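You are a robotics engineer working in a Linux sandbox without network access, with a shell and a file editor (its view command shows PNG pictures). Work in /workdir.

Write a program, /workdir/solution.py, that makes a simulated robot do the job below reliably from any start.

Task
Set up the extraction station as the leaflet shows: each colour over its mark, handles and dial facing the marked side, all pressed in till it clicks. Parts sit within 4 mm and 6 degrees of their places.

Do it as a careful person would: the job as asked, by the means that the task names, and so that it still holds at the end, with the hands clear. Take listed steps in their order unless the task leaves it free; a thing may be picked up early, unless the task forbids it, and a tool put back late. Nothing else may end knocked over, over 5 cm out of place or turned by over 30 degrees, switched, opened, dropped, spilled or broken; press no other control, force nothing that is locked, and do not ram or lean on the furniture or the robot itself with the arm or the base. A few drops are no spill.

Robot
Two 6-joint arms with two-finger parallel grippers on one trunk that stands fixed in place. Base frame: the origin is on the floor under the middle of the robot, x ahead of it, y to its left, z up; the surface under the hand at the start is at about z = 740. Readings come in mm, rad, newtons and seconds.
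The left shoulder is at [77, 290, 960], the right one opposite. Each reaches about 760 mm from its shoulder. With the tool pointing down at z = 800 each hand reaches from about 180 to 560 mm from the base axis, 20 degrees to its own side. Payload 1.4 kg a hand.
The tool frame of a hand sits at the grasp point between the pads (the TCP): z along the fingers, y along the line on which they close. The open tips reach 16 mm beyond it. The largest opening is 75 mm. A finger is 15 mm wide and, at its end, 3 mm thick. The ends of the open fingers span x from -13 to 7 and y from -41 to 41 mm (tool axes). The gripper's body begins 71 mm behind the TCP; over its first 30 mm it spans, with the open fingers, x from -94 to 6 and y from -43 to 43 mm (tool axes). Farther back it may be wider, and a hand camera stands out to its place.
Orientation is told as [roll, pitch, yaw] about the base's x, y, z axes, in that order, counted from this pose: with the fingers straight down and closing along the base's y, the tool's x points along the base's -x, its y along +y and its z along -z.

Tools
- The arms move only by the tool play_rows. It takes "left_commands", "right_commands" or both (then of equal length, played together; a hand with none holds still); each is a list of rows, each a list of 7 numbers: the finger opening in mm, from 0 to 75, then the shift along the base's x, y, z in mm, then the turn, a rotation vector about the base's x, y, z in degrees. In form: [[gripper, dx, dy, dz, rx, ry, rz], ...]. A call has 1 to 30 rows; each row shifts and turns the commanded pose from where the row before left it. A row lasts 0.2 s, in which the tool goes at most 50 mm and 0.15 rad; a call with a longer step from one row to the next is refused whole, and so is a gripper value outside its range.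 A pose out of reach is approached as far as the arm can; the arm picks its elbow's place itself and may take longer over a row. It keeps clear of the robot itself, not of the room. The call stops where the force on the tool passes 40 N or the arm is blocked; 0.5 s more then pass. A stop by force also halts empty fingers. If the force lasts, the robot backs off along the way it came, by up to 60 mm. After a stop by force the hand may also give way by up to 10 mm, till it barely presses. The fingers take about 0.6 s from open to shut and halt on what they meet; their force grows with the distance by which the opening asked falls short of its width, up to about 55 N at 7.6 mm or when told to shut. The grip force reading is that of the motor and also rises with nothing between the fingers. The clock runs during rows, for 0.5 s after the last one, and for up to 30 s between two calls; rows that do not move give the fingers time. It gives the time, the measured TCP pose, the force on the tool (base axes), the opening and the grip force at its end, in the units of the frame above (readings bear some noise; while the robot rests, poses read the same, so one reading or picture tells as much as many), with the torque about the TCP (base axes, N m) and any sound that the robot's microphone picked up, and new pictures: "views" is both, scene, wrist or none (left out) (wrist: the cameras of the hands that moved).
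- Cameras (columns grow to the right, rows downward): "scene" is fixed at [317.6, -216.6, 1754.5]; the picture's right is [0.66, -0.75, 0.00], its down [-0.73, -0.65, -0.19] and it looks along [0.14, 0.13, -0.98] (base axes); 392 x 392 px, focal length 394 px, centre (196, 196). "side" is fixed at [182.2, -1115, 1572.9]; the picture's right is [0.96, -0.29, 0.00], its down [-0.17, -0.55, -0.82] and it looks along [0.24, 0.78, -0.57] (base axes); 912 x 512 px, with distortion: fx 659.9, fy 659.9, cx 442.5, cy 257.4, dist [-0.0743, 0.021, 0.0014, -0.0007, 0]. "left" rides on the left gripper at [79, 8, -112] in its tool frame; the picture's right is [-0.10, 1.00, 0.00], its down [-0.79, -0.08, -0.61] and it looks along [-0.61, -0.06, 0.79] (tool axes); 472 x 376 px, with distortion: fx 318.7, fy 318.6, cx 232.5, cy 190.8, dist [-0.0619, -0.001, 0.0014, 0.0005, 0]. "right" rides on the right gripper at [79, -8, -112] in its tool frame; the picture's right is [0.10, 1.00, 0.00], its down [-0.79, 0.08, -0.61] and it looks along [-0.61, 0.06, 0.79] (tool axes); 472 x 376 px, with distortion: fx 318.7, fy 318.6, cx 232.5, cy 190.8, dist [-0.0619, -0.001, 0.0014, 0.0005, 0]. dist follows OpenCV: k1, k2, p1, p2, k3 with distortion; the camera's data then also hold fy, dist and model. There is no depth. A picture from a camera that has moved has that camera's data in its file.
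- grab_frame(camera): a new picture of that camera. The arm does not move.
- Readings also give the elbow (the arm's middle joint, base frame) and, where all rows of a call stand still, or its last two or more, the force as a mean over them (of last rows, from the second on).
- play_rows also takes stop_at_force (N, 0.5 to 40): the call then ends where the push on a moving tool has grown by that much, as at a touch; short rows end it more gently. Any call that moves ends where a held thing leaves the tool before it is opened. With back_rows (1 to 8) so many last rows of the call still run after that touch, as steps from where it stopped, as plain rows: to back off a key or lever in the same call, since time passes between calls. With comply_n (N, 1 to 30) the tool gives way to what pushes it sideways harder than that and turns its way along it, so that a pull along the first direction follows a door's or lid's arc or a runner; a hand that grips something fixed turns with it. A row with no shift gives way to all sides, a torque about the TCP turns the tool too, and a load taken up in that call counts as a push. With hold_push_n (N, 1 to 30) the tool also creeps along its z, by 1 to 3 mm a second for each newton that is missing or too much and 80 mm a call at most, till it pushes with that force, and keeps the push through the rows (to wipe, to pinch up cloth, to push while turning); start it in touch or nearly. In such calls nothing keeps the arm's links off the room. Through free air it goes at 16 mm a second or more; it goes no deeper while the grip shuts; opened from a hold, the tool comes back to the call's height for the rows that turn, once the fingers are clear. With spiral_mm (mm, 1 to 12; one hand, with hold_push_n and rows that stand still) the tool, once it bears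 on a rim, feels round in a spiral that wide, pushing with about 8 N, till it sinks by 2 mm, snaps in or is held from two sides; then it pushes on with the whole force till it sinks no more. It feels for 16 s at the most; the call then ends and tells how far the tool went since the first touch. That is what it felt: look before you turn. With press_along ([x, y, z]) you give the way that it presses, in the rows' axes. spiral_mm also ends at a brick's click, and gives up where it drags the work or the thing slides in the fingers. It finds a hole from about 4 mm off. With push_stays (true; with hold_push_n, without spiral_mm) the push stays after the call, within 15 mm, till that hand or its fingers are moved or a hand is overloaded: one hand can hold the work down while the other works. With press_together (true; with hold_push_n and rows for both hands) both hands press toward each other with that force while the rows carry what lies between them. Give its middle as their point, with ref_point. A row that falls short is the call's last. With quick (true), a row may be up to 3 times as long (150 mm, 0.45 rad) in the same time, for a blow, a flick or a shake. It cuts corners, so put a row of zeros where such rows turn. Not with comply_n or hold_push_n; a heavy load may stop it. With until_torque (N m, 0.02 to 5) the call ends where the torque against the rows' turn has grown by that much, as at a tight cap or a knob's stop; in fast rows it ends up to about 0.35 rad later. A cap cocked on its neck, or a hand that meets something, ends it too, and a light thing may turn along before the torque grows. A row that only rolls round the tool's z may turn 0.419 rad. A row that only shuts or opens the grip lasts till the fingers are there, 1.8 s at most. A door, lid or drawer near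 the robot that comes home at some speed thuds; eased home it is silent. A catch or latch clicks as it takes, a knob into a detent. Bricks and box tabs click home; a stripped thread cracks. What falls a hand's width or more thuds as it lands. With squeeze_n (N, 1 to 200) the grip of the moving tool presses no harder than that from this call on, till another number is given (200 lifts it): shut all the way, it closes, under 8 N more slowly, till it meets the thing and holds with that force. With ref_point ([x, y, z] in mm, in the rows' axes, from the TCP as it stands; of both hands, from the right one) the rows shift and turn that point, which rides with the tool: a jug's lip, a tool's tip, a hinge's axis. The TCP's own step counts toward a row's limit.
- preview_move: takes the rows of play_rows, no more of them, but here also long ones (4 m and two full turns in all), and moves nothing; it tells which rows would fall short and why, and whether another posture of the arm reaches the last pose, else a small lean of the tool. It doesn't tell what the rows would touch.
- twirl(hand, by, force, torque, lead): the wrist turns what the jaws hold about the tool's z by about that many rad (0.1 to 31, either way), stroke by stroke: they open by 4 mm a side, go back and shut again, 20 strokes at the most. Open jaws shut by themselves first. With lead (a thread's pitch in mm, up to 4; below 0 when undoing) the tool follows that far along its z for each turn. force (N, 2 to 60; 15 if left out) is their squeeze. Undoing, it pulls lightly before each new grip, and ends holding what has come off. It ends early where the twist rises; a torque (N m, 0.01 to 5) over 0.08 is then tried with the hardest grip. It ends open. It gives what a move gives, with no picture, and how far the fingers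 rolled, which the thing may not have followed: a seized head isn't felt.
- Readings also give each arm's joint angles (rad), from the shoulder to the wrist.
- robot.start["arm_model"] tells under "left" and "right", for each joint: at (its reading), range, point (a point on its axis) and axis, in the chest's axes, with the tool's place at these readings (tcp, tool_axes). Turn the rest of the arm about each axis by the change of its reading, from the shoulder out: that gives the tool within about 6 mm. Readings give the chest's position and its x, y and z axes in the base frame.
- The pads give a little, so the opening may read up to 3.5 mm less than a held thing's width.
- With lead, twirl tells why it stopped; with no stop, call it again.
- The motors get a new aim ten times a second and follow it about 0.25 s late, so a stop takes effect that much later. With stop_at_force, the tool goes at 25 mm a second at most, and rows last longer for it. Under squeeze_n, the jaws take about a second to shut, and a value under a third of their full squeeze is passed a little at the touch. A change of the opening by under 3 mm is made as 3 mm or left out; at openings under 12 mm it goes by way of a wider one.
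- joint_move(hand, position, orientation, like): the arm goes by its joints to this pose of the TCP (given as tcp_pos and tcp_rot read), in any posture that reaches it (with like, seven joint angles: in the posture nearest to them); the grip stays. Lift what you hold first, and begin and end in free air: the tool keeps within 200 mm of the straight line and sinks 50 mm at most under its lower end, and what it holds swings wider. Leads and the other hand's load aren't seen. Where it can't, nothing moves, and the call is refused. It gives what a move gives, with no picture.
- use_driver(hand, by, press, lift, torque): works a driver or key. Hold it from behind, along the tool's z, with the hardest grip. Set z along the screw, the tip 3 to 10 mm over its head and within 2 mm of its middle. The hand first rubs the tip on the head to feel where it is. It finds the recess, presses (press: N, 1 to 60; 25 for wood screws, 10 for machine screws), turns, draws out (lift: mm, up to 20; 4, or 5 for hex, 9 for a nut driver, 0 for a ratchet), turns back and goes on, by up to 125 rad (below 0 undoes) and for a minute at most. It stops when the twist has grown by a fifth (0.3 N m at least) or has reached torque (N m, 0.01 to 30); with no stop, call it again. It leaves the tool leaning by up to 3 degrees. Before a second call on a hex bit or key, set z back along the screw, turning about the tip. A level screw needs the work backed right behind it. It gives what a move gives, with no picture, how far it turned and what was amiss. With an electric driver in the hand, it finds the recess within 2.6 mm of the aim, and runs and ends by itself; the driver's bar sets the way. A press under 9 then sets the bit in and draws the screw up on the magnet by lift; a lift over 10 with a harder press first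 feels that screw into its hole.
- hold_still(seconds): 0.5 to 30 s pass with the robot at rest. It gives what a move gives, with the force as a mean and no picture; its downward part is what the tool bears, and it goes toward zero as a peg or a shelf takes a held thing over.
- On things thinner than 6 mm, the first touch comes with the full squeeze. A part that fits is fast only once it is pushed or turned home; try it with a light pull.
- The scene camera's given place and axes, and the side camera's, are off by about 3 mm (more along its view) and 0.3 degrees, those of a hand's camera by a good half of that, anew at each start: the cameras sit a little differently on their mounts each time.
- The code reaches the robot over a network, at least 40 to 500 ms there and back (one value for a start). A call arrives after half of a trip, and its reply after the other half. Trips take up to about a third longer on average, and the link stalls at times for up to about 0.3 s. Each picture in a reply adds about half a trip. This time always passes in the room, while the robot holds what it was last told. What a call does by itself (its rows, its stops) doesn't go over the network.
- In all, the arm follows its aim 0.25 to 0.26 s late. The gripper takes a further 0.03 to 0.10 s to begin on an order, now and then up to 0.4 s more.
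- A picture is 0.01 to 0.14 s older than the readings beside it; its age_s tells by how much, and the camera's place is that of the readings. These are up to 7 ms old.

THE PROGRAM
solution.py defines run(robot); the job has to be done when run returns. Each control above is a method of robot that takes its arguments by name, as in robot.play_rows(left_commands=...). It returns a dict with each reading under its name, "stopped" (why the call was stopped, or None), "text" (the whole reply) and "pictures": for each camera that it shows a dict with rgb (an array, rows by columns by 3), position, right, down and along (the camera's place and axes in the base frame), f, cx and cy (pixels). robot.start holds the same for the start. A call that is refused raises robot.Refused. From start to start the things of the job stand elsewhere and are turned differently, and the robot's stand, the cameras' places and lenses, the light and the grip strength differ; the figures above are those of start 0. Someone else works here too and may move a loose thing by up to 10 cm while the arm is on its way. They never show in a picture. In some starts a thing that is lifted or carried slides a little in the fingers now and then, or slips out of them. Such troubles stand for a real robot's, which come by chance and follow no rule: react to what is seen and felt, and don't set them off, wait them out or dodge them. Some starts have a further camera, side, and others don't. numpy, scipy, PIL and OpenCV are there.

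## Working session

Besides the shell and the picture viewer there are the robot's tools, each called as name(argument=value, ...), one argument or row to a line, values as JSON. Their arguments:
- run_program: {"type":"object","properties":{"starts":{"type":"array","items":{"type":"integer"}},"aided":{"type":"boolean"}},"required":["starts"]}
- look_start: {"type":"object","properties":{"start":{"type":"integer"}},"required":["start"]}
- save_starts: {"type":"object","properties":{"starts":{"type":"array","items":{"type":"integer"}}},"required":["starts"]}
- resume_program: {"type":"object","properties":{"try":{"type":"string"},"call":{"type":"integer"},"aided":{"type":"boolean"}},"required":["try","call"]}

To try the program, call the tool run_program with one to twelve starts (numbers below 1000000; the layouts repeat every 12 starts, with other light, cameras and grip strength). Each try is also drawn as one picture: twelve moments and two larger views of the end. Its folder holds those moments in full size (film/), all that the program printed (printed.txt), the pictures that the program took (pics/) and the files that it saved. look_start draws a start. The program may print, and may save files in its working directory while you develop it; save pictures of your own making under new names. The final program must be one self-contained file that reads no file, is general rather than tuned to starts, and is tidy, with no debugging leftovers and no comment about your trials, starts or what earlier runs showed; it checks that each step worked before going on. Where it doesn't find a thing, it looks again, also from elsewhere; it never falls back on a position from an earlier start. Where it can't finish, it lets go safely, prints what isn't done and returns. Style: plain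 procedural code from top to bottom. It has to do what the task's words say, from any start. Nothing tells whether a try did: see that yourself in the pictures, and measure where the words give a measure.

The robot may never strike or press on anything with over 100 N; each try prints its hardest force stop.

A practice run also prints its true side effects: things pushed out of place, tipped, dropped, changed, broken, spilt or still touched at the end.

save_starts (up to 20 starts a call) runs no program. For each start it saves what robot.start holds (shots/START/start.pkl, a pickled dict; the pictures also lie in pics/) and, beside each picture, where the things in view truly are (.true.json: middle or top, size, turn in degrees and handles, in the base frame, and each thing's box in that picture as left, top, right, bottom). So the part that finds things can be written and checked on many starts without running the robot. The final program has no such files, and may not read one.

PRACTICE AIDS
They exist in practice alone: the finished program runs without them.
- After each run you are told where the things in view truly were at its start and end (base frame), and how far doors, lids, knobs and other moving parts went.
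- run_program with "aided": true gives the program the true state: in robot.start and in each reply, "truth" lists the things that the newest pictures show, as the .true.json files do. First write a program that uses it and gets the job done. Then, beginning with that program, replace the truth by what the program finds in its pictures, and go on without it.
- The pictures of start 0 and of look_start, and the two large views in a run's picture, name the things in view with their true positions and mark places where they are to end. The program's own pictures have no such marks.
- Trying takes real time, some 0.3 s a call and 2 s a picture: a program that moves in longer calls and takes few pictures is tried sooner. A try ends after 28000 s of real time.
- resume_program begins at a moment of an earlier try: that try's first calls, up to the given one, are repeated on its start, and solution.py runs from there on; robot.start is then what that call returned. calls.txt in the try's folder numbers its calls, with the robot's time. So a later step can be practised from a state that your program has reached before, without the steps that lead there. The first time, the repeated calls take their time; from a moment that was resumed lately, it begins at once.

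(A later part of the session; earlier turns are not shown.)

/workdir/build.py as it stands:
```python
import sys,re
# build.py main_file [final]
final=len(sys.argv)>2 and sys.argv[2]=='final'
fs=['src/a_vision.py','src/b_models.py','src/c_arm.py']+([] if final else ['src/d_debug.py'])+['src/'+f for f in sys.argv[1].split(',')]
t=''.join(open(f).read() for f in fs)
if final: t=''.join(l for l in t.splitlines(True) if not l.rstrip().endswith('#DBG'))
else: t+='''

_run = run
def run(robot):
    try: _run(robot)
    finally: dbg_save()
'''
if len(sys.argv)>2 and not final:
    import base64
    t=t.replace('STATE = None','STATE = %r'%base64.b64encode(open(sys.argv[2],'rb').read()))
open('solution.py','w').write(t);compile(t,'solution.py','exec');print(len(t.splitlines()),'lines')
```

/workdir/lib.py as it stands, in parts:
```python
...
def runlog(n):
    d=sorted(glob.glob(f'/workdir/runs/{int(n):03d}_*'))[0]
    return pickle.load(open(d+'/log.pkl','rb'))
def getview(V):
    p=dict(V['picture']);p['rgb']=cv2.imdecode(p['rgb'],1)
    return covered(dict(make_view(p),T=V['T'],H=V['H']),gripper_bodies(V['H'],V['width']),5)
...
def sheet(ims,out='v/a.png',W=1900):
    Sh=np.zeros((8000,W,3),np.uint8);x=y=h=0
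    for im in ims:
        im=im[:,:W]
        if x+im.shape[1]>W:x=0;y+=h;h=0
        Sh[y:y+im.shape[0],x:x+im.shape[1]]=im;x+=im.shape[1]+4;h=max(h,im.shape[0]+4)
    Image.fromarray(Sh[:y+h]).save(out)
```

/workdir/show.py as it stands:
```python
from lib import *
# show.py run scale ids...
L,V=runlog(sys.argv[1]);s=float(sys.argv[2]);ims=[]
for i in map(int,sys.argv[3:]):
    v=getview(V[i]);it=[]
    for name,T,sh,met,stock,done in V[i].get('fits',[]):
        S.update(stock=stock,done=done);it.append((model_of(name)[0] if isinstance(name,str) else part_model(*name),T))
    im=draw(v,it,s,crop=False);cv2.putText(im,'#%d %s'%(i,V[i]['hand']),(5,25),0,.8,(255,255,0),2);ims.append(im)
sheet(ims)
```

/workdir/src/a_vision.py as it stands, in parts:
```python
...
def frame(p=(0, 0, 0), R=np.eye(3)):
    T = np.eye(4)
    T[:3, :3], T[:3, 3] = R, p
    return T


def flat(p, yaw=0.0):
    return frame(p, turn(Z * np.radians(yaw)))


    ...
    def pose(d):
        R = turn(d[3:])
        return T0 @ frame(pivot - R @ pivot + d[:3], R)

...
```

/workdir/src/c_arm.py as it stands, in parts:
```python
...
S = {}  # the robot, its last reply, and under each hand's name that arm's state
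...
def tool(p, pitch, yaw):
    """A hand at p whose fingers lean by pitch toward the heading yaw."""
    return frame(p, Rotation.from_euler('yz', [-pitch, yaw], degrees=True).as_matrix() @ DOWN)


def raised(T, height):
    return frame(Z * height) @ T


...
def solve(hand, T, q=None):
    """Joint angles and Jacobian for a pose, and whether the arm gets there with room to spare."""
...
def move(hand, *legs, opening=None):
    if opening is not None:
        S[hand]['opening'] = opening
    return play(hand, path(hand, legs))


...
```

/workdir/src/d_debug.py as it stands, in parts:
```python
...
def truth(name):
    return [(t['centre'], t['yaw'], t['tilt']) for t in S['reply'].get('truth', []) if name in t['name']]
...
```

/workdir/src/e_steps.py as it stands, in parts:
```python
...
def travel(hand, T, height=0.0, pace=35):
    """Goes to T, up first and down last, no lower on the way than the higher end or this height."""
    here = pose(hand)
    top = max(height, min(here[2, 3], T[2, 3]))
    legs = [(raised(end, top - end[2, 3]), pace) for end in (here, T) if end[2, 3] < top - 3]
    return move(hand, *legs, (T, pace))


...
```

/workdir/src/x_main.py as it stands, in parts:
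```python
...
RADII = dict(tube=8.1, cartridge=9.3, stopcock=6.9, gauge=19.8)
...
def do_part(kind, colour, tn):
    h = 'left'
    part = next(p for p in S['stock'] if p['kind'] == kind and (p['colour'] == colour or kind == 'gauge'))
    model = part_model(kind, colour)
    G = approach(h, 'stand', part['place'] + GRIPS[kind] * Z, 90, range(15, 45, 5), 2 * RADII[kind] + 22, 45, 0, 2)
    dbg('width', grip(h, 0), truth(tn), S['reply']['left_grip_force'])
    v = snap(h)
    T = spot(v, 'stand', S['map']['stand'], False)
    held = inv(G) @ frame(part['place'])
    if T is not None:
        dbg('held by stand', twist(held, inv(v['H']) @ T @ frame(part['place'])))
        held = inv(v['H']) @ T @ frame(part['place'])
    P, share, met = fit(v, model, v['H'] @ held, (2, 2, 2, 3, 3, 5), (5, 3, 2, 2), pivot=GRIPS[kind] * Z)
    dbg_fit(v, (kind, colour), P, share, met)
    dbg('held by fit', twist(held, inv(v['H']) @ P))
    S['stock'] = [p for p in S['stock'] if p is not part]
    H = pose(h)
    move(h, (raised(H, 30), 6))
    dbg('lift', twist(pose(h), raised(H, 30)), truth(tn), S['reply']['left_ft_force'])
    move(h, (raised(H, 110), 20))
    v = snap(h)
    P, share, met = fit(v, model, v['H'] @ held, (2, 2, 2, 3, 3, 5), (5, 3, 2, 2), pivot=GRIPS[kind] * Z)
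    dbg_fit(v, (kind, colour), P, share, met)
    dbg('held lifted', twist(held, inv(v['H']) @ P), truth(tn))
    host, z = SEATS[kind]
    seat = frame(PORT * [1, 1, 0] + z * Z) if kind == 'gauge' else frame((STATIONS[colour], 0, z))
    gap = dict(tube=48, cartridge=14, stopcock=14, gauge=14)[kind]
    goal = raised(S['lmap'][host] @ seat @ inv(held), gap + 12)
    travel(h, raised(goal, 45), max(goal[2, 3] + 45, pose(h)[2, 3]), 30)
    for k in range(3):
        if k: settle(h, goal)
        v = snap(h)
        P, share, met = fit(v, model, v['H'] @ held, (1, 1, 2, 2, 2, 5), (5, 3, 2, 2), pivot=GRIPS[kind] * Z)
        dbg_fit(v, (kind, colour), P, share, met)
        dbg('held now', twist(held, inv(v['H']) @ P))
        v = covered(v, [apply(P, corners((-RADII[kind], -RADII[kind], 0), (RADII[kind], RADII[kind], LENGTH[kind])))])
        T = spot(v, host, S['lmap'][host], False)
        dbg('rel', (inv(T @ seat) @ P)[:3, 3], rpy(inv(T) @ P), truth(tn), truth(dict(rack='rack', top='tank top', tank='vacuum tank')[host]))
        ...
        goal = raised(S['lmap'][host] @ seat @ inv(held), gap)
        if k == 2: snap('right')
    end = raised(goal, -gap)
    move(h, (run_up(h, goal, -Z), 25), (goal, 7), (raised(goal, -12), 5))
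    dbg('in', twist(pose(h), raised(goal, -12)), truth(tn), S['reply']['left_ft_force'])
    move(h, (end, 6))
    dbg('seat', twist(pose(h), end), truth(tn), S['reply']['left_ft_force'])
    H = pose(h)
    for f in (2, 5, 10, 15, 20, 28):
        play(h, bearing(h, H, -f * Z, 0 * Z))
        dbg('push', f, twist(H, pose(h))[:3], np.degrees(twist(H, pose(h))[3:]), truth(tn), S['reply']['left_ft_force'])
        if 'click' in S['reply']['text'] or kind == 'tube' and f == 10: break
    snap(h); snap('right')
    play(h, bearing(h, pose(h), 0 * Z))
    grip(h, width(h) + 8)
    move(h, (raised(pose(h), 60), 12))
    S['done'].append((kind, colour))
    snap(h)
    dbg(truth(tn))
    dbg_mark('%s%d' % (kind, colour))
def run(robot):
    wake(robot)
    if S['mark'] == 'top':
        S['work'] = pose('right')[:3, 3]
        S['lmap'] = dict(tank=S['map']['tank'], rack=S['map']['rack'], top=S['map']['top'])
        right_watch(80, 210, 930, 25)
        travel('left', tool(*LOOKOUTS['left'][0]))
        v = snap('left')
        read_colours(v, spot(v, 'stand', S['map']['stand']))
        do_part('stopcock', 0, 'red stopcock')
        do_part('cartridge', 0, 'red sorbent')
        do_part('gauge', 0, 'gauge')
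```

```bash
cd /workdir && cut -c1-200 runs/012_start1/printed.txt | sed -n '11,45p'; cat > raw.py <<'E'
from lib import *
# raw.py run scale x0 y0 x1 y1 ids...   (upright picture coordinates)
L,V=runlog(sys.argv[1]);s=float(sys.argv[2]);x0,y0,x1,y1=map(int,sys.argv[3:7]);ims=[]
for i in map(int,sys.argv[7:]):
    im=np.ascontiguousarray(getview(V[i])['rgb'][::-1,::-1][y0:y1,x0:x1])
    im=cv2.resize(im,None,fx=s,fy=s,interpolation=cv2.INTER_CUBIC);cv2.putText(im,'#%d'%i,(5,25),0,.8,(255,255,0),2);ims.append(im)
sheet(ims)
E
OMP_NUM_THREADS=1 python3 raw.py 12 3.3 170 150 310 376 3 4 6 7 9 11 13 14
```

```text
[3 138s]   see #1 stand [470.4 106.6 740.1] rpy [  3.   -0.5 -88.3] 0.90 367
[3 138s] approach stand pitch 15.00 off [-4.2 -6.5 -0.3] [-0. -0. -0.]
[4 140s]   see #2 stand [465.9 107.5 737.5] rpy [  0.2  -0.2 -88.2] 0.88 363
[4 140s] approach stand pitch 15.00 off [0.  0.3 0.4] [0.  0.  0.1]
[5 143s]   at grasp [1.5 0.3 0.9]
[6 144s] width 12.90 [([391.0, 59.0, 776.0], -92.0, 0)] 50.60
[6 144s]   see #3 stand [465.  108.2 736.7] rpy [ -0.2   0.2 -88.3] 0.83 195
[6 144s] held by stand [-1.8  0.8 -0.8 -0.  -0.   0. ]
[6 144s]   see #3 ('stopcock', 0) [400.7  62.4 754.9] rpy [ -0.5   0.  -87.2] 0.85 23
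[6 144s] held by fit [-0.4  0.1 -0.2 -0.   0.  -0. ]
[7 147s] lift [ 1.1  0.7  2.5 -0.  -0.  -0. ] [([389.0, 58.0, 803.0], -92.0, 0)] [0.0, 0.1, -1.6]
[8 148s]   see #4 ('stopcock', 0) [401.6  63.4 862.8] rpy [ -0.7   0.2 -87.5] 0.89 24
[8 148s] held lifted [-0.6  0.   0.1 -0.   0.  -0. ] [([390.0, 57.0, 884.0], -93.0, 0)]
[9 151s]   see #5 ('stopcock', 0) [363.9 -68.1 914.7] rpy [   0.1   -0.  -132.7] 0.90 24
[9 151s] held now [-0.4  0.1 -0.5 -0.  -0.  -0. ]
[9 151s]   see #5 top [ 323.3 -106.6  819.6] rpy [  -0.2    0.1 -132.2] 1.00 265
[9 151s] rel [-8.   3.9 65.9] [ 0.2 -0.1 -0.5] [([356.0, -70.0, 933.0], -138.0, 1)] [([317.0, -110.0, 838.0], -136.0, 0)]
[10 154s] settle left [ 1.3 -1.9  6.2] [-0.5 -0.6  0.1] sag [ 0.7 -2.4 -7.9  3.9  1.6  0.8]
[11 156s] settle left [ 0.1  0.5 -0.6] [ 0.2  0.  -0.2] sag [ 0.7 -1.  -9.2  5.5  2.4 -1.2]
[11 156s]   see #6 ('stopcock', 0) [356.  -71.7 863.9] rpy [   0.1   -0.1 -131.6] 0.83 22
[11 156s] held now [-0.3  0.1 -0.4 -0.   0.  -0. ]
[11 156s]   see #6 top [ 323.4 -106.7  819.5] rpy [   0.     0.2 -132.1] 1.00 237
[11 156s] rel [ 0.   0.7 15.3] [ 0.1 -0.2  0.5] [([348.0, -74.0, 882.0], -136.0, 1)] [([317.0, -110.0, 838.0], -136.0, 0)]
[12 158s] settle left [ 0.2 -0.3  0.3] [-0.   0.2 -0.2] sag [  0.1   1.4 -14.1   8.9   0.3  -2.9]
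[12 158s]   see #7 ('stopcock', 0) [356.1 -70.9 862.5] rpy [   0.6    0.1 -132. ] 0.88 21
[12 158s] held now [-0.7 -0.1 -0.2  0.  -0.   0. ]
[12 158s]   see #7 top [ 323.5 -106.8  819.5] rpy [   0.1    0.  -132.1] 1.00 231
[12 158s] rel [-0.5  0.2 14. ] [0.5 0.1 0.1] [([348.0, -73.0, 881.0], -136.0, 1)] [([317.0, -110.0, 838.0], -136.0, 0)]
[13 162s] in [ 0.7  1.  -2.3 -0.   0.   0. ] [([348.0, -74.0, 872.0], -137.0, 1)] [-2.7, 3.6, 1.0]
[14 163s] seat [-0.8  0.2 -0.8  0.  -0.  -0. ] [([348.0, -74.0, 868.0], -136.0, 1)] [-0.5, 0.4, 1.6]
[15 164s] push 2 [ 0.   0.4 -1.3] [0.1 0.2 0.1] [([348.0, -74.0, 868.0], -136.0, 1)] [-5.6, 8.8, 1.2]
[16 165s] push 5 [ 0.1  0.8 -1.4] [0.1 0.2 0.1] [([348.0, -74.0, 868.0], -136.0, 1)] [-0.2, 0.0, 7.0]
[17 166s] push 10 [ 0.3  0.7 -2.2] [0.2 0.3 0. ] [([348.0, -74.0, 868.0], -136.0, 1)] [-1.1, -0.3, 12.4]
[18 167s]    ! None ['heard: snap']
[18 167s] push 15 [ 0.2  0.9 -3.7] [0.6 0.6 0.1] [([348.0, -74.0, 867.0], -136.0, 1)] [-0.9, 0.4, 16.4]
```

View /workdir/v/a.png

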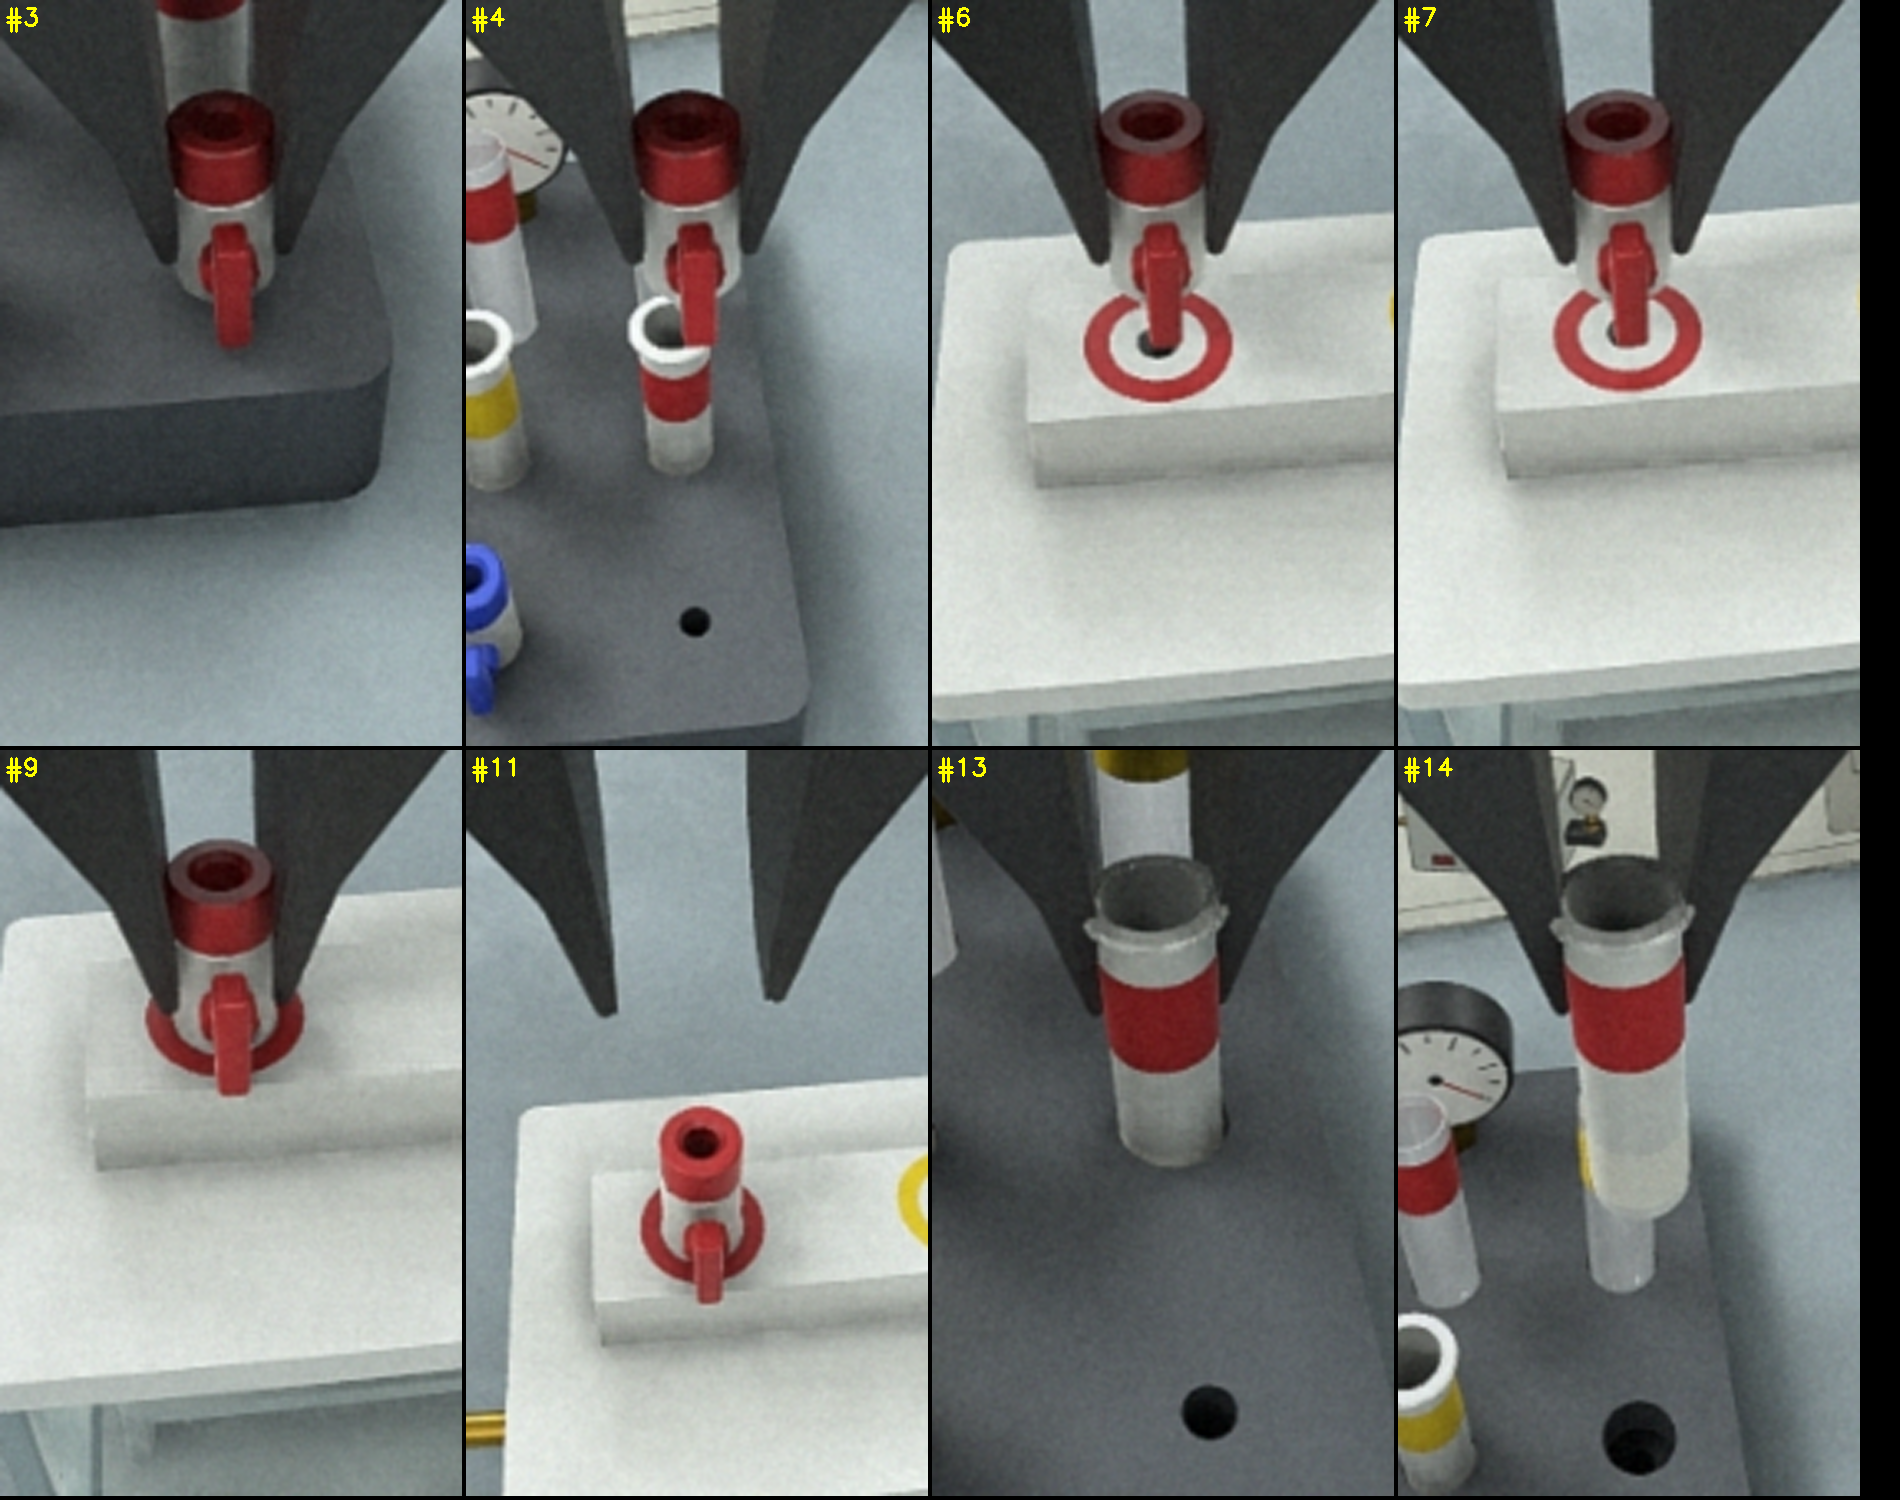

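```bash
cd /workdir
cat > t1.py <<'E'
from lib import *
W=flat((318,-108,740),-135)
for nm,p in (('red cart hover',(-48,0,80+55.7+60+25)),('blue cart hover',(48,0,80+55.7+60+25)),('blue front',(48,-60,80+55.7+60+25)),('gauge over',(113,0,175)),('gauge in',(113,0,88)),('blue stop hover',(48,0,80+29+31+60))):
    print(nm,[(pt,int(solve('left',W@tool(p,pt,90))[2])) for pt in range(0,45,5)])
for x,y in ((604,86),(604,137),(520,100)):
  for z in (803,860,900):
    print(x,y,z,[(pt,int(solve('left',tool((x,y,z),pt,0))[2])) for pt in range(0,45,5)])
E
OMP_NUM_THREADS=1 python3 t1.py
python3 - <<'E'
t=open('src/x_main.py').read()
t=t.replace("range(15, 45, 5), 2 * RADII","dict(cartridge=[25], gauge=[30]).get(kind, [20]), 2 * RADII")
t=t.replace("""    travel(h, raised(goal, 45), max(goal[2, 3] + 45, pose(h)[2, 3]), 30)
""","""    over = raised(goal, 70 if kind == 'gauge' else 5)
    travel(h, frame(-60 * S['lmap'][host][:3, 1]) @ over, max(over[2, 3], pose(h)[2, 3]), 30)
    move(h, (over, 15))
""")
t=t.replace("(2, 5, 10, 15, 20, 28)","(2, 5, 8, 11, 14, 17, 20, 24, 28)").replace("'click' in S","'heard' in S")
t=t.replace("""    if S['mark'] == 'top':""","""    if S['mark'] == 'stopcock0':
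        do_part('cartridge', 0, 'red sorbent')
        do_part('stopcock', 2, 'blue stopcock')
        do_part('cartridge', 2, 'blue sorbent')
        do_part('gauge', 0, 'gauge')
    if S['mark'] == 'top':""")
t=t.replace("truth(tn), S['reply']['left_ft_force'])\n        if 'heard'","truth(tn), truth('vacuum tank'), S['reply']['left_ft_force'])\n        if 'heard'")
open('src/x_main.py','w').write(t)
E
python3 build.py e_steps.py,x_main.py runs/012_start1/state_stopcock0.pkl; sed -n '119,123p' runs/012_start1/calls.txt
```

```text
red cart hover [(0, 0), (5, 0), (10, 0), (15, 1), (20, 1), (25, 1), (30, 1), (35, 1), (40, 1)]
blue cart hover [(0, 0), (5, 0), (10, 0), (15, 0), (20, 1), (25, 1), (30, 1), (35, 1), (40, 1)]
blue front [(0, 0), (5, 0), (10, 1), (15, 1), (20, 1), (25, 1), (30, 1), (35, 1), (40, 1)]
gauge over [(0, 0), (5, 0), (10, 0), (15, 0), (20, 1), (25, 1), (30, 1), (35, 1), (40, 1)]
gauge in [(0, 0), (5, 0), (10, 0), (15, 1), (20, 1), (25, 1), (30, 1), (35, 1), (40, 1)]
blue stop hover [(0, 0), (5, 0), (10, 0), (15, 1), (20, 1), (25, 1), (30, 1), (35, 1), (40, 1)]
604 86 803 [(0, 0), (5, 0), (10, 0), (15, 0), (20, 0), (25, 0), (30, 1), (35, 1), (40, 1)]
604 86 860 [(0, 0), (5, 0), (10, 0), (15, 0), (20, 0), (25, 0), (30, 1), (35, 1), (40, 1)]
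604 86 900 [(0, 0), (5, 0), (10, 0), (15, 0), (20, 0), (25, 0), (30, 0), (35, 1), (40, 1)]
604 137 803 [(0, 0), (5, 0), (10, 0), (15, 0), (20, 0), (25, 1), (30, 1), (35, 1), (40, 1)]
604 137 860 [(0, 0), (5, 0), (10, 0), (15, 0), (20, 0), (25, 1), (30, 1), (35, 1), (40, 1)]
604 137 900 [(0, 0), (5, 0), (10, 0), (15, 0), (20, 0), (25, 0), (30, 1), (35, 1), (40, 1)]
520 100 803 [(0, 0), (5, 1), (10, 1), (15, 1), (20, 1), (25, 1), (30, 1), (35, 1), (40, 1)]
520 100 860 [(0, 0), (5, 0), (10, 1), (15, 1), (20, 1), (25, 1), (30, 1), (35, 1), (40, 1)]
520 100 900 [(0, 0), (5, 0), (10, 0), (15, 1), (20, 1), (25, 1), (30, 1), (35, 1), (40, 1)]
942 lines
119 175.3 s play_rows
120 177.2 s play_rows
121 177.4 s grab_frame
122 180.1 s play_rows
123 180.3 s grab_frame
```

resume_program(
  try="012_start1",
  call=121,
  aided=true,
)

```text
start 1: the program crashed; ended at 277 s after 76 calls; force stops 0; side effects: sp cartridge blue is still touched; picture: runs/013_start1/film.png
truly, at the start (base frame, mm): vacuum tank middle [544.0, -114.0, 786.0], turned -80.0 degrees; collecting rack middle [384.0, -359.0, 780.0], turned -78.0 degrees; tank top middle [678.0, -353.0, 758.0], turned -80.0 degrees; red fraction tube middle [486.0, 99.0, 789.0], turned -92.0 degrees; yellow fraction tube middle [484.0, 55.0, 789.0], turned -92.0 degrees; blue fraction tube middle [487.0, 143.0, 789.0], turned -92.0 degrees; vacuum gauge middle [529.0, 97.0, 788.0], turned -92.0 degrees; red stopcock middle [391.0, 58.0, 775.0], turned -92.0 degrees; red sorbent cartridge middle [440.0, 56.0, 777.0], turned -92.0 degrees; yellow stopcock middle [395.0, 146.0, 775.0], turned -92.0 degrees; yellow sorbent cartridge middle [442.0, 100.0, 777.0], turned -92.0 degrees; blue stopcock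 middle [393.0, 102.0, 775.0], turned -92.0 degrees; blue sorbent cartridge middle [443.0, 144.0, 777.0], turned -92.0 degrees; stator middle [430.0, 297.0, 751.0], turned -90.0 degrees; stator ring middle [488.0, 635.0, 753.0], turned -90.0 degrees; cartridge stand middle [464.0, 99.0, 753.0], turned -92.0 degrees
truly, at the end (base frame, mm): vacuum tank middle [311.0, -116.0, 786.0], turned -137.0 degrees; collecting rack middle [316.0, -110.0, 786.0], turned -136.0 degrees; tank top middle [317.0, -109.0, 838.0], turned -137.0 degrees; red fraction tube middle [486.0, 100.0, 789.0], turned -94.0 degrees; yellow fraction tube middle [483.0, 56.0, 789.0], turned -93.0 degrees; blue fraction tube middle [488.0, 144.0, 789.0], turned -93.0 degrees; vacuum gauge middle [530.0, 98.0, 788.0], turned -93.0 degrees; red stopcock middle [349.0, -73.0, 867.0], turned -137.0 degrees; red sorbent cartridge middle [357.0, -72.0, 910.0], turned -138.0 degrees; yellow stopcock middle [396.0, 150.0, 775.0], turned -93.0 degrees; yellow sorbent cartridge middle [442.0, 103.0, 777.0], turned -93.0 degrees; blue stopcock middle [279.0, -139.0, 867.0], turned -137.0 degrees; blue sorbent cartridge middle [279.0, -144.0, 943.0], turned -137.0 degrees; cartridge stand middle [464.0, 102.0, 753.0], turned -93.0 degrees; knurled ring nut middle [440.0, 219.0, 765.0], turned -90.0 degrees
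s] push 8 [-0.5  0.  -2. ] [ 0.2 -0.1  0.2] [([278.0, -141.0, 867.0], -137.0, 1)] [([311.0, -116.0, 786.0], -137.0, 0)] [-1.7, 5.2, 9.6]
[39 251s] push 11 [-0.7  0.1 -2.3] [ 0.5 -0.1  0.2] [([279.0, -141.0, 867.0], -137.0, 1)] [([311.0, -116.0, 786.0], -137.0, 0)] [0.2, 3.9, 11.5]
[40 252s]    ! None ['heard: snap']
[40 252s] push 14 [-0.3  0.6 -3.5] [0.9 0.1 0.1] [([279.0, -141.0, 867.0], -137.0, 0)] [([311.0, -116.0, 786.0], -137.0, 0)] [-0.6, 0.8, 15.8]
[43 258s] [([279.0, -141.0, 867.0], -137.0, 0)]
[43 258s] ===== stopcock2 calls so far 63
[44 262s]   see #20 stand [470.7 106.2 734.5] rpy [ -1.3  -0.6 -89.1] 0.93 261
[44 262s] approach stand pitch 25.00 off [ 3.8 -2.4 -1.3] [-0.   0.  -0.9]
[45 263s]   see #21 stand [472.3 106.4 734.2] rpy [ -0.1  -0.1 -89.2] 0.94 267
[45 263s] approach stand pitch 25.00 off [-0.5 -0.8 -0.2] [ 0.  -0.  -0.1]
[46 266s]   at grasp [-0.1  1.5  0.1]
[47 267s] width 13.70 [([444.0, 148.0, 777.0], -94.0, 2)] 50.90
[47 267s]   see #22 stand [470.1 105.1 734.6] rpy [ -0.4   0.  -89.6] 0.85 183
[47 267s] held by stand [ 1.2  0.1 -2.2  0.   0.   0. ]
[47 267s]   see #22 ('cartridge', 2) [447.9 148.4 738.8] rpy [ -0.1  -1.4 -89.6] 0.77 24
[47 267s] held by fit [-0.1 -0.6 -0.1  0.  -0.  -0. ]
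[48 269s] lift [-2.6  1.1  0.3 -0.   0.  -0. ] [([447.0, 146.0, 806.0], -94.0, 1)] [-0.5, 1.2, -1.8]
[49 271s]   see #23 ('cartridge', 2) [448.8 147.4 847.3] rpy [  0.1  -1.1 -89.8] 0.69 21
[49 271s] held lifted [-0.2 -0.4 -0.1  0.  -0.  -0. ] [([445.0, 146.0, 885.0], -94.0, 1)]
[51 277s]   see #24 ('cartridge', 2) [ 288.4 -136.1  909. ] rpy [   0.7   -0.8 -132.5] 0.59 17
[51 277s] held now [-0.5 -0.1  0.5  0.  -0.  -0. ]
[51 277s]   no top in #24
Traceback (most recent call last):
  File "solution.py", line 941, in run
    try: _run(robot)
         ~~~~^^^^^^^
  File "solution.py", line 925, in run
    do_part('cartridge', 2, 'blue sorbent')
    ~~~~~~~^^^^^^^^^^^^^^^^^^^^^^^^^^^^^^^^
  File "solution.py", line 898, in do_part
    dbg('rel', (inv(T @ seat) @ P)[:3, 3], rpy(inv(T) @ P), truth(tn), truth(dict(rack='rack', top='tank top', tank='vacuum tank')[host]))
                    ~~^~~~~~
ValueError: matmul: Input operand 0 does not have enough dimensions (has 0, gufunc core with signature (n?,k),(k,m?)->(n?,m?) requires 1)
```

```bash
cd /workdir && cut -c1-200 runs/013_start1/printed.txt | sed -n '1,48p'; OMP_NUM_THREADS=1 python3 show.py 13 1.3 3 4 5 6 7 8 9 13 24
```

```text
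[1 180s]   see #0 stand [466.8 104.8 735. ] rpy [ -0.2  -1.1 -88.3] 0.91 306
[1 180s] approach stand pitch 25.00 off [ 1.4 -0.6 -1.5] [-0.   0.  -0.1]
[2 183s]   at grasp [-1.7  1.4 -1.2]
[3 184s] width 13.70 [([439.0, 58.0, 777.0], -93.0, 2)] 51.30
[3 184s]   see #1 stand [465.7 104.4 735.2] rpy [ -0.2   0.2 -88.4] 0.81 241
[3 184s] held by stand [ 3.6 -1.  -0.6 -0.   0.   0. ]
[3 184s]   see #1 ('cartridge', 0) [444.2  59.4 739.8] rpy [ -0.   -2.1 -88.4] 0.84 26
[3 184s] held by fit [ 0.4 -0.3 -0.9  0.  -0.  -0. ]
[4 187s] lift [-2.8  1.5 -1.7  0.  -0.  -0. ] [([442.0, 57.0, 808.0], -93.0, 2)] [-0.5, 0.7, -1.6]
[5 188s]   see #2 ('cartridge', 0) [445.9  59.5 852. ] rpy [ -0.6  -1.8 -88.4] 0.70 22
[5 188s] held lifted [ 0.5  0.  -0.2  0.   0.  -0. ] [([440.0, 57.0, 889.0], -93.0, 2)]
[7 193s]   see #3 ('cartridge', 0) [357.6 -69.1 909.8] rpy [  -0.1   -1.5 -132.4] 0.64 19
[7 193s] held now [ 0.2  0.3  0.1  0.   0.  -0. ]
[7 193s]   see #3 top [ 324.5 -105.2  817.4] rpy [  -0.7   -0.1 -131.9] 0.98 212
[7 193s] rel [-0.8 -0.6 36.8] [ 0.6 -1.4 -0.6] [([351.0, -75.0, 946.0], -137.0, 3)] [([316.0, -111.0, 838.0], -136.0, 0)]
[8 195s] settle left [-0.5  0.4 -2.2] [ 0.1 -0.   0.2] sag [ 0.7  0.4 -8.3  4.8  2.  -1.4]
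[9 196s] settle left [ 0.4  0.8 -0.9] [-0.1 -0.3  0.1] sag [ 0.3 -2.6 -1.2 -1.2  3.3 -1.7]
[9 196s]   see #4 ('cartridge', 0) [357.9 -70.6 887.7] rpy [  -0.4   -1.7 -132. ] 0.64 19
[9 196s] held now [ 0.3  0.2 -0.   0.   0.  -0. ]
[9 196s]   see #4 top [ 324.7 -107.7  817.9] rpy [   0.1    0.2 -132. ] 0.97 241
[9 196s] rel [-2.  -0.1 13.9] [-0.5 -1.9  0.1] [([353.0, -75.0, 924.0], -136.0, 3)] [([316.0, -111.0, 838.0], -136.0, 0)]
[10 198s] settle left [-0.2  1.9 -2. ] [ 0.2 -0.2  0. ] sag [-0.1 -6.5  9.  -7.3  5.  -2.6]
[11 200s] settle left [-0.1 -0.7  2. ] [-0.1 -0.2 -0.1] sag [ 0.8 -6.7  5.8 -5.4  5.7 -3. ]
[12 201s] settle left [-1.  -0.1 -0.8] [-0.  0.  0.] sag [ 1.6 -8.2  9.9 -8.1  5.7 -2. ]
[12 201s]   see #5 ('cartridge', 0) [357.8 -71.6 888.5] rpy [  -0.1   -1.5 -132.1] 0.68 21
[12 201s] held now [ 0.2  0.2  0.   0.   0.  -0. ]
[12 201s]   see #5 top [ 324.3 -107.9  818. ] rpy [   0.1    0.  -132.1] 0.96 238
[12 201s] rel [-1.4  0.6 14.8] [-0.2 -1.5  0. ] [([353.0, -76.0, 924.0], -137.0, 2)] [([316.0, -111.0, 838.0], -136.0, 0)]
[13 204s] in [ 0.5 -0.4 -4.4  0.   0.  -0. ] [([351.0, -76.0, 916.0], -137.0, 3)] [3.1, -4.4, 3.6]
[14 205s] seat [ 0.3  0.2 -6.3  0.   0.  -0. ] [([351.0, -76.0, 916.0], -137.0, 3)] [1.2, -1.7, 4.1]
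[15 206s] push 2 [-0.1  0.1 -0.3] [ 0.2  0.  -0.1] [([351.0, -76.0, 916.0], -136.0, 3)] [([311.0, -116.0, 786.0], -137.0, 0)] [-3.7, 4.4, 0.3]
[16 207s] push 5 [-0.4  0.4 -1.4] [ 0.4 -0.1 -0.1] [([351.0, -76.0, 915.0], -136.0, 3)] [([311.0, -116.0, 786.0], -137.0, 0)] [-2.5, 4.5, 3.9]
[17 208s] push 8 [-0.8  0.1 -2.4] [0.6 0.  0.1] [([351.0, -76.0, 915.0], -136.0, 3)] [([311.0, -116.0, 786.0], -137.0, 0)] [-2.6, 3.1, 6.8]
[18 209s] push 11 [-0.7  0.  -4.3] [0.8 0.2 0.1] [([352.0, -76.0, 913.0], -136.0, 2)] [([311.0, -116.0, 786.0], -137.0, 0)] [-1.4, 3.7, 9.0]
[19 210s]    ! None ['heard: snap']
[19 210s] push 14 [-0.1 -0.3 -9. ] [1.2 0.4 0.2] [([352.0, -77.0, 909.0], -136.0, 2)] [([311.0, -116.0, 786.0], -137.0, 0)] [-1.2, 3.0, 12.3]
[22 216s] [([352.0, -78.0, 909.0], -136.0, 1)]
[22 216s] ===== cartridge0 calls so far 32
[23 220s]   see #10 stand [470.  110.2 735.8] rpy [ -0.    0.  -88.1] 0.92 305
[23 220s] approach stand pitch 20.00 off [ 2.9  2.9 -0.1] [ 0.  -0.   0.2]
[24 222s]   at grasp [ 2.1 -0.5  2.2]
[25 224s] width 12.90 [([394.0, 106.0, 776.0], -94.0, 0)] 51.40
[25 224s]   see #11 stand [468.3 109.7 735.4] rpy [ -0.2  -0.3 -89.6] 0.80 122
[25 224s] held by stand [-0.6  1.3 -2.4  0.   0.   0. ]
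[25 224s]   see #11 ('stopcock', 2) [403.3 108.8 753.2] rpy [  0.   -0.3 -88.9] 0.83 20
[25 224s] held by fit [-0.6 -0.6  0.7 -0.  -0.  -0. ]
[26 226s] lift [-0.5  0.1  0.5  0.   0.   0. ] [([394.0, 105.0, 805.0], -94.0, 1)] [-0.4, 0.8, -2.0]
[27 228s]   see #12 ('stopcock', 2) [403.7 109.4 864.4] rpy [ -0.7  -0.5 -88.6] 0.84 20
```

View /workdir/v/a.png

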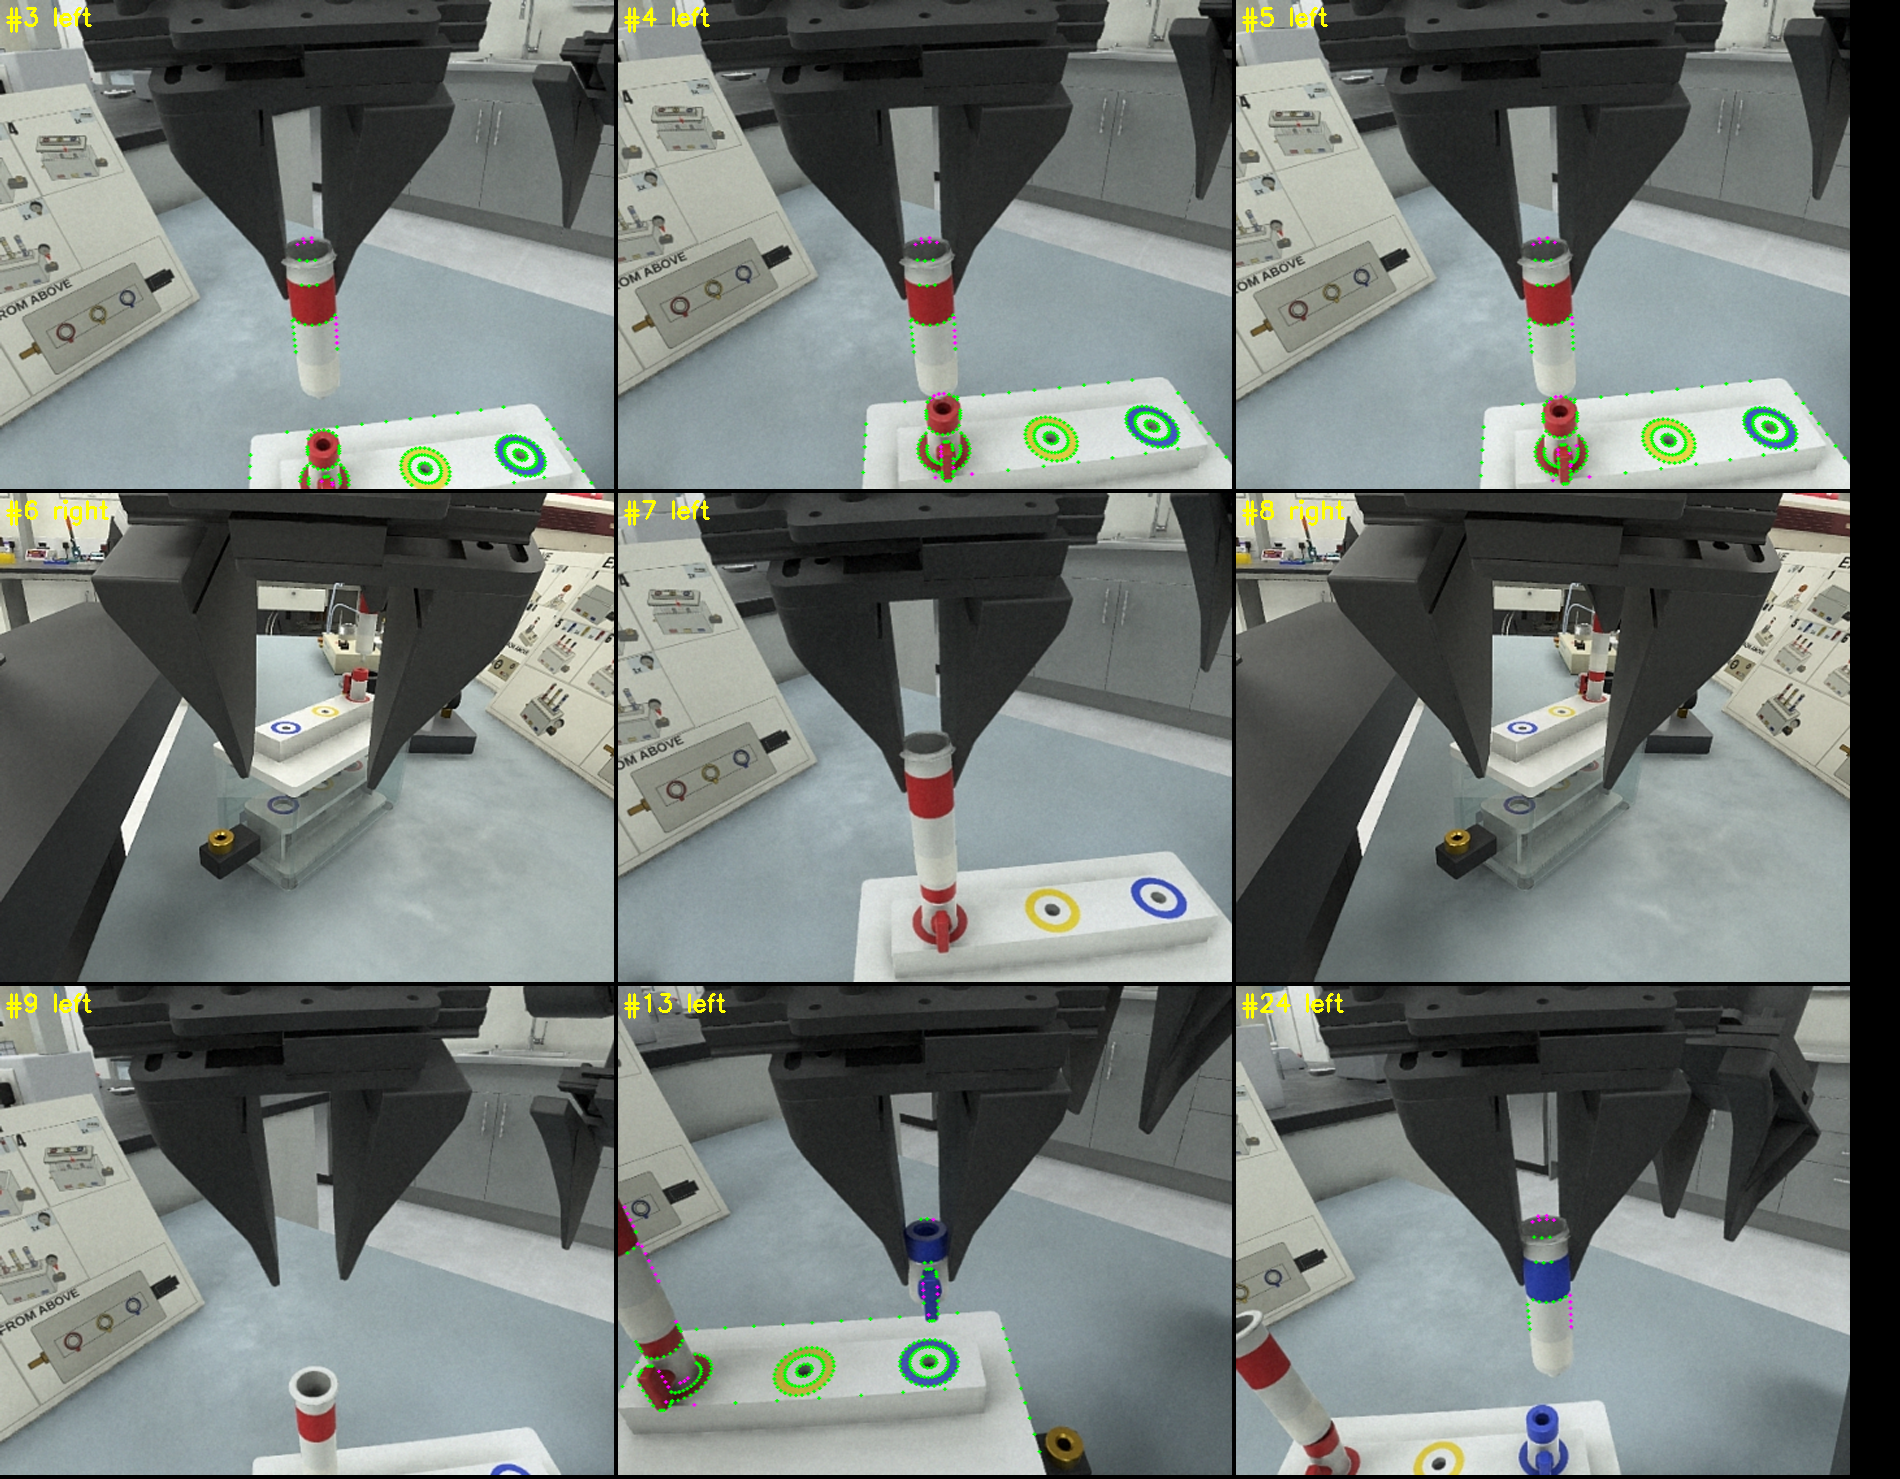

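```bash
cd /workdir && cat > tr.py <<'E'
from lib import *
# tr.py run name... : truth of things over the calls
L,V=runlog(sys.argv[1]);last=None
for i,l in enumerate(L):
    r=l['reply'];t=[(x['name'][:9],x['centre'],x['yaw'],x['tilt']) for x in r.get('truth',[]) if any(n in x['name'] for n in sys.argv[2:])]
    if t!=last: print(i+1,'%.0fs'%r['time_s'],r['left_tcp_pos'],r['left_width'],t)
    last=t
E
OMP_NUM_THREADS=1 python3 tr.py 13 'red sorbent' 'red stop' 'tank top' | cut -c1-220 | tail -32; OMP_NUM_THREADS=1 python3 raw.py 13 1.3 0 0 472 376 13 14 15 16 17 18 19 24
```

```text
1 180s [446.9, 63.3, 848.8] 40.9 [('tank top', [316.0, -111.0, 838.0], -136.0, 0), ('red stopc', [348.0, -74.0, 867.0], -136.0, 0), ('red sorbe', [440.0, 57.0, 777.0], -93.0, 0)]
3 184s [448.1, 60.9, 800.3] 13.7 [('tank top', [316.0, -111.0, 838.0], -136.0, 0), ('red stopc', [348.0, -74.0, 867.0], -136.0, 0), ('red sorbe', [439.0, 58.0, 777.0], -93.0, 2)]
4 187s [450.9, 59.4, 832.0] 13.7 [('tank top', [316.0, -111.0, 838.0], -136.0, 0), ('red stopc', [348.0, -74.0, 867.0], -136.0, 0), ('red sorbe', [442.0, 57.0, 808.0], -93.0, 2)]
5 188s [449.4, 61.0, 912.8] 13.7 [('tank top', [316.0, -111.0, 838.0], -136.0, 0), ('red stopc', [348.0, -74.0, 867.0], -136.0, 0), ('red sorbe', [440.0, 57.0, 889.0], -93.0, 2)]
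6 191s [315.8, -31.3, 968.5] 13.7 [('tank top', [316.0, -111.0, 838.0], -136.0, 0), ('red stopc', [348.0, -74.0, 867.0], -136.0, 0), ('red sorbe', [307.0, -35.0, 944.0], -137.0, 3)]
7 193s [360.4, -70.7, 970.7] 13.7 [('tank top', [316.0, -111.0, 838.0], -136.0, 0), ('red stopc', [348.0, -74.0, 867.0], -136.0, 0), ('red sorbe', [351.0, -75.0, 946.0], -137.0, 3)]
8 195s [362.0, -71.9, 950.1] 13.7 [('tank top', [316.0, -111.0, 838.0], -136.0, 0), ('red stopc', [348.0, -74.0, 867.0], -136.0, 0), ('red sorbe', [354.0, -75.0, 925.0], -137.0, 3)]
9 196s [361.1, -72.3, 948.8] 13.7 [('tank top', [316.0, -111.0, 838.0], -136.0, 0), ('red stopc', [348.0, -74.0, 867.0], -136.0, 0), ('red sorbe', [353.0, -75.0, 924.0], -136.0, 3)]
10 198s [359.9, -75.2, 950.8] 13.7 [('tank top', [316.0, -111.0, 838.0], -136.0, 0), ('red stopc', [348.0, -74.0, 867.0], -136.0, 0), ('red sorbe', [352.0, -78.0, 926.0], -137.0, 3)]
11 200s [359.8, -72.6, 946.8] 13.7 [('tank top', [316.0, -111.0, 838.0], -136.0, 0), ('red stopc', [348.0, -74.0, 867.0], -136.0, 0), ('red sorbe', [352.0, -75.0, 921.0], -136.0, 2)]
12 201s [360.7, -73.2, 949.6] 13.7 [('tank top', [316.0, -111.0, 838.0], -136.0, 0), ('red stopc', [348.0, -74.0, 867.0], -136.0, 0), ('red sorbe', [353.0, -76.0, 924.0], -137.0, 2)]
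13 204s [359.1, -72.8, 941.1] 13.7 [('tank top', [316.0, -111.0, 838.0], -136.0, 0), ('red stopc', [348.0, -74.0, 867.0], -136.0, 0), ('red sorbe', [351.0, -76.0, 916.0], -137.0, 3)]
15 206s [359.2, -73.3, 940.7] 13.7 [('tank top', [316.0, -111.0, 838.0], -136.0, 0), ('red stopc', [348.0, -74.0, 867.0], -136.0, 0), ('red sorbe', [351.0, -76.0, 916.0], -136.0, 3)]
16 207s [358.9, -73.0, 939.6] 13.7 [('tank top', [316.0, -111.0, 838.0], -136.0, 0), ('red stopc', [348.0, -74.0, 867.0], -136.0, 0), ('red sorbe', [351.0, -76.0, 915.0], -136.0, 3)]
18 209s [358.6, -73.4, 936.7] 13.7 [('tank top', [316.0, -111.0, 838.0], -136.0, 0), ('red stopc', [348.0, -74.0, 867.0], -136.0, 0), ('red sorbe', [352.0, -76.0, 913.0], -136.0, 2)]
19 210s [359.2, -73.7, 932.0] 13.7 [('tank top', [316.0, -111.0, 838.0], -136.0, 0), ('red stopc', [348.0, -74.0, 867.0], -136.0, 0), ('red sorbe', [352.0, -77.0, 909.0], -136.0, 2)]
20 213s [359.6, -75.0, 933.7] 13.7 [('tank top', [317.0, -111.0, 838.0], -136.0, 0), ('red stopc', [348.0, -75.0, 867.0], -137.0, 0), ('red sorbe', [352.0, -77.0, 909.0], -136.0, 2)]
21 214s [361.8, -77.7, 934.6] 21.6 [('tank top', [317.0, -111.0, 838.0], -136.0, 0), ('red stopc', [348.0, -75.0, 867.0], -137.0, 0), ('red sorbe', [352.0, -78.0, 909.0], -136.0, 1)]
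37 248s [286.5, -138.6, 878.3] 12.9 [('tank top', [317.0, -111.0, 838.0], -136.0, 0), ('red stopc', [348.0, -75.0, 867.0], -137.0, 0), ('red sorbe', [352.0, -78.0, 909.0], -136.0, 0)]
42 256s [286.9, -138.8, 878.1] 20.7 [('tank top', [317.0, -111.0, 838.0], -137.0, 0), ('red stopc', [348.0, -75.0, 867.0], -137.0, 0), ('red sorbe', [352.0, -78.0, 909.0], -136.0, 0)]
44 262s [447.0, 157.8, 844.7] 40.9 [('tank top', [317.0, -109.0, 838.0], -137.0, 0), ('red stopc', [349.0, -73.0, 867.0], -137.0, 0), ('red sorbe', [357.0, -72.0, 910.0], -138.0, 12)]
```

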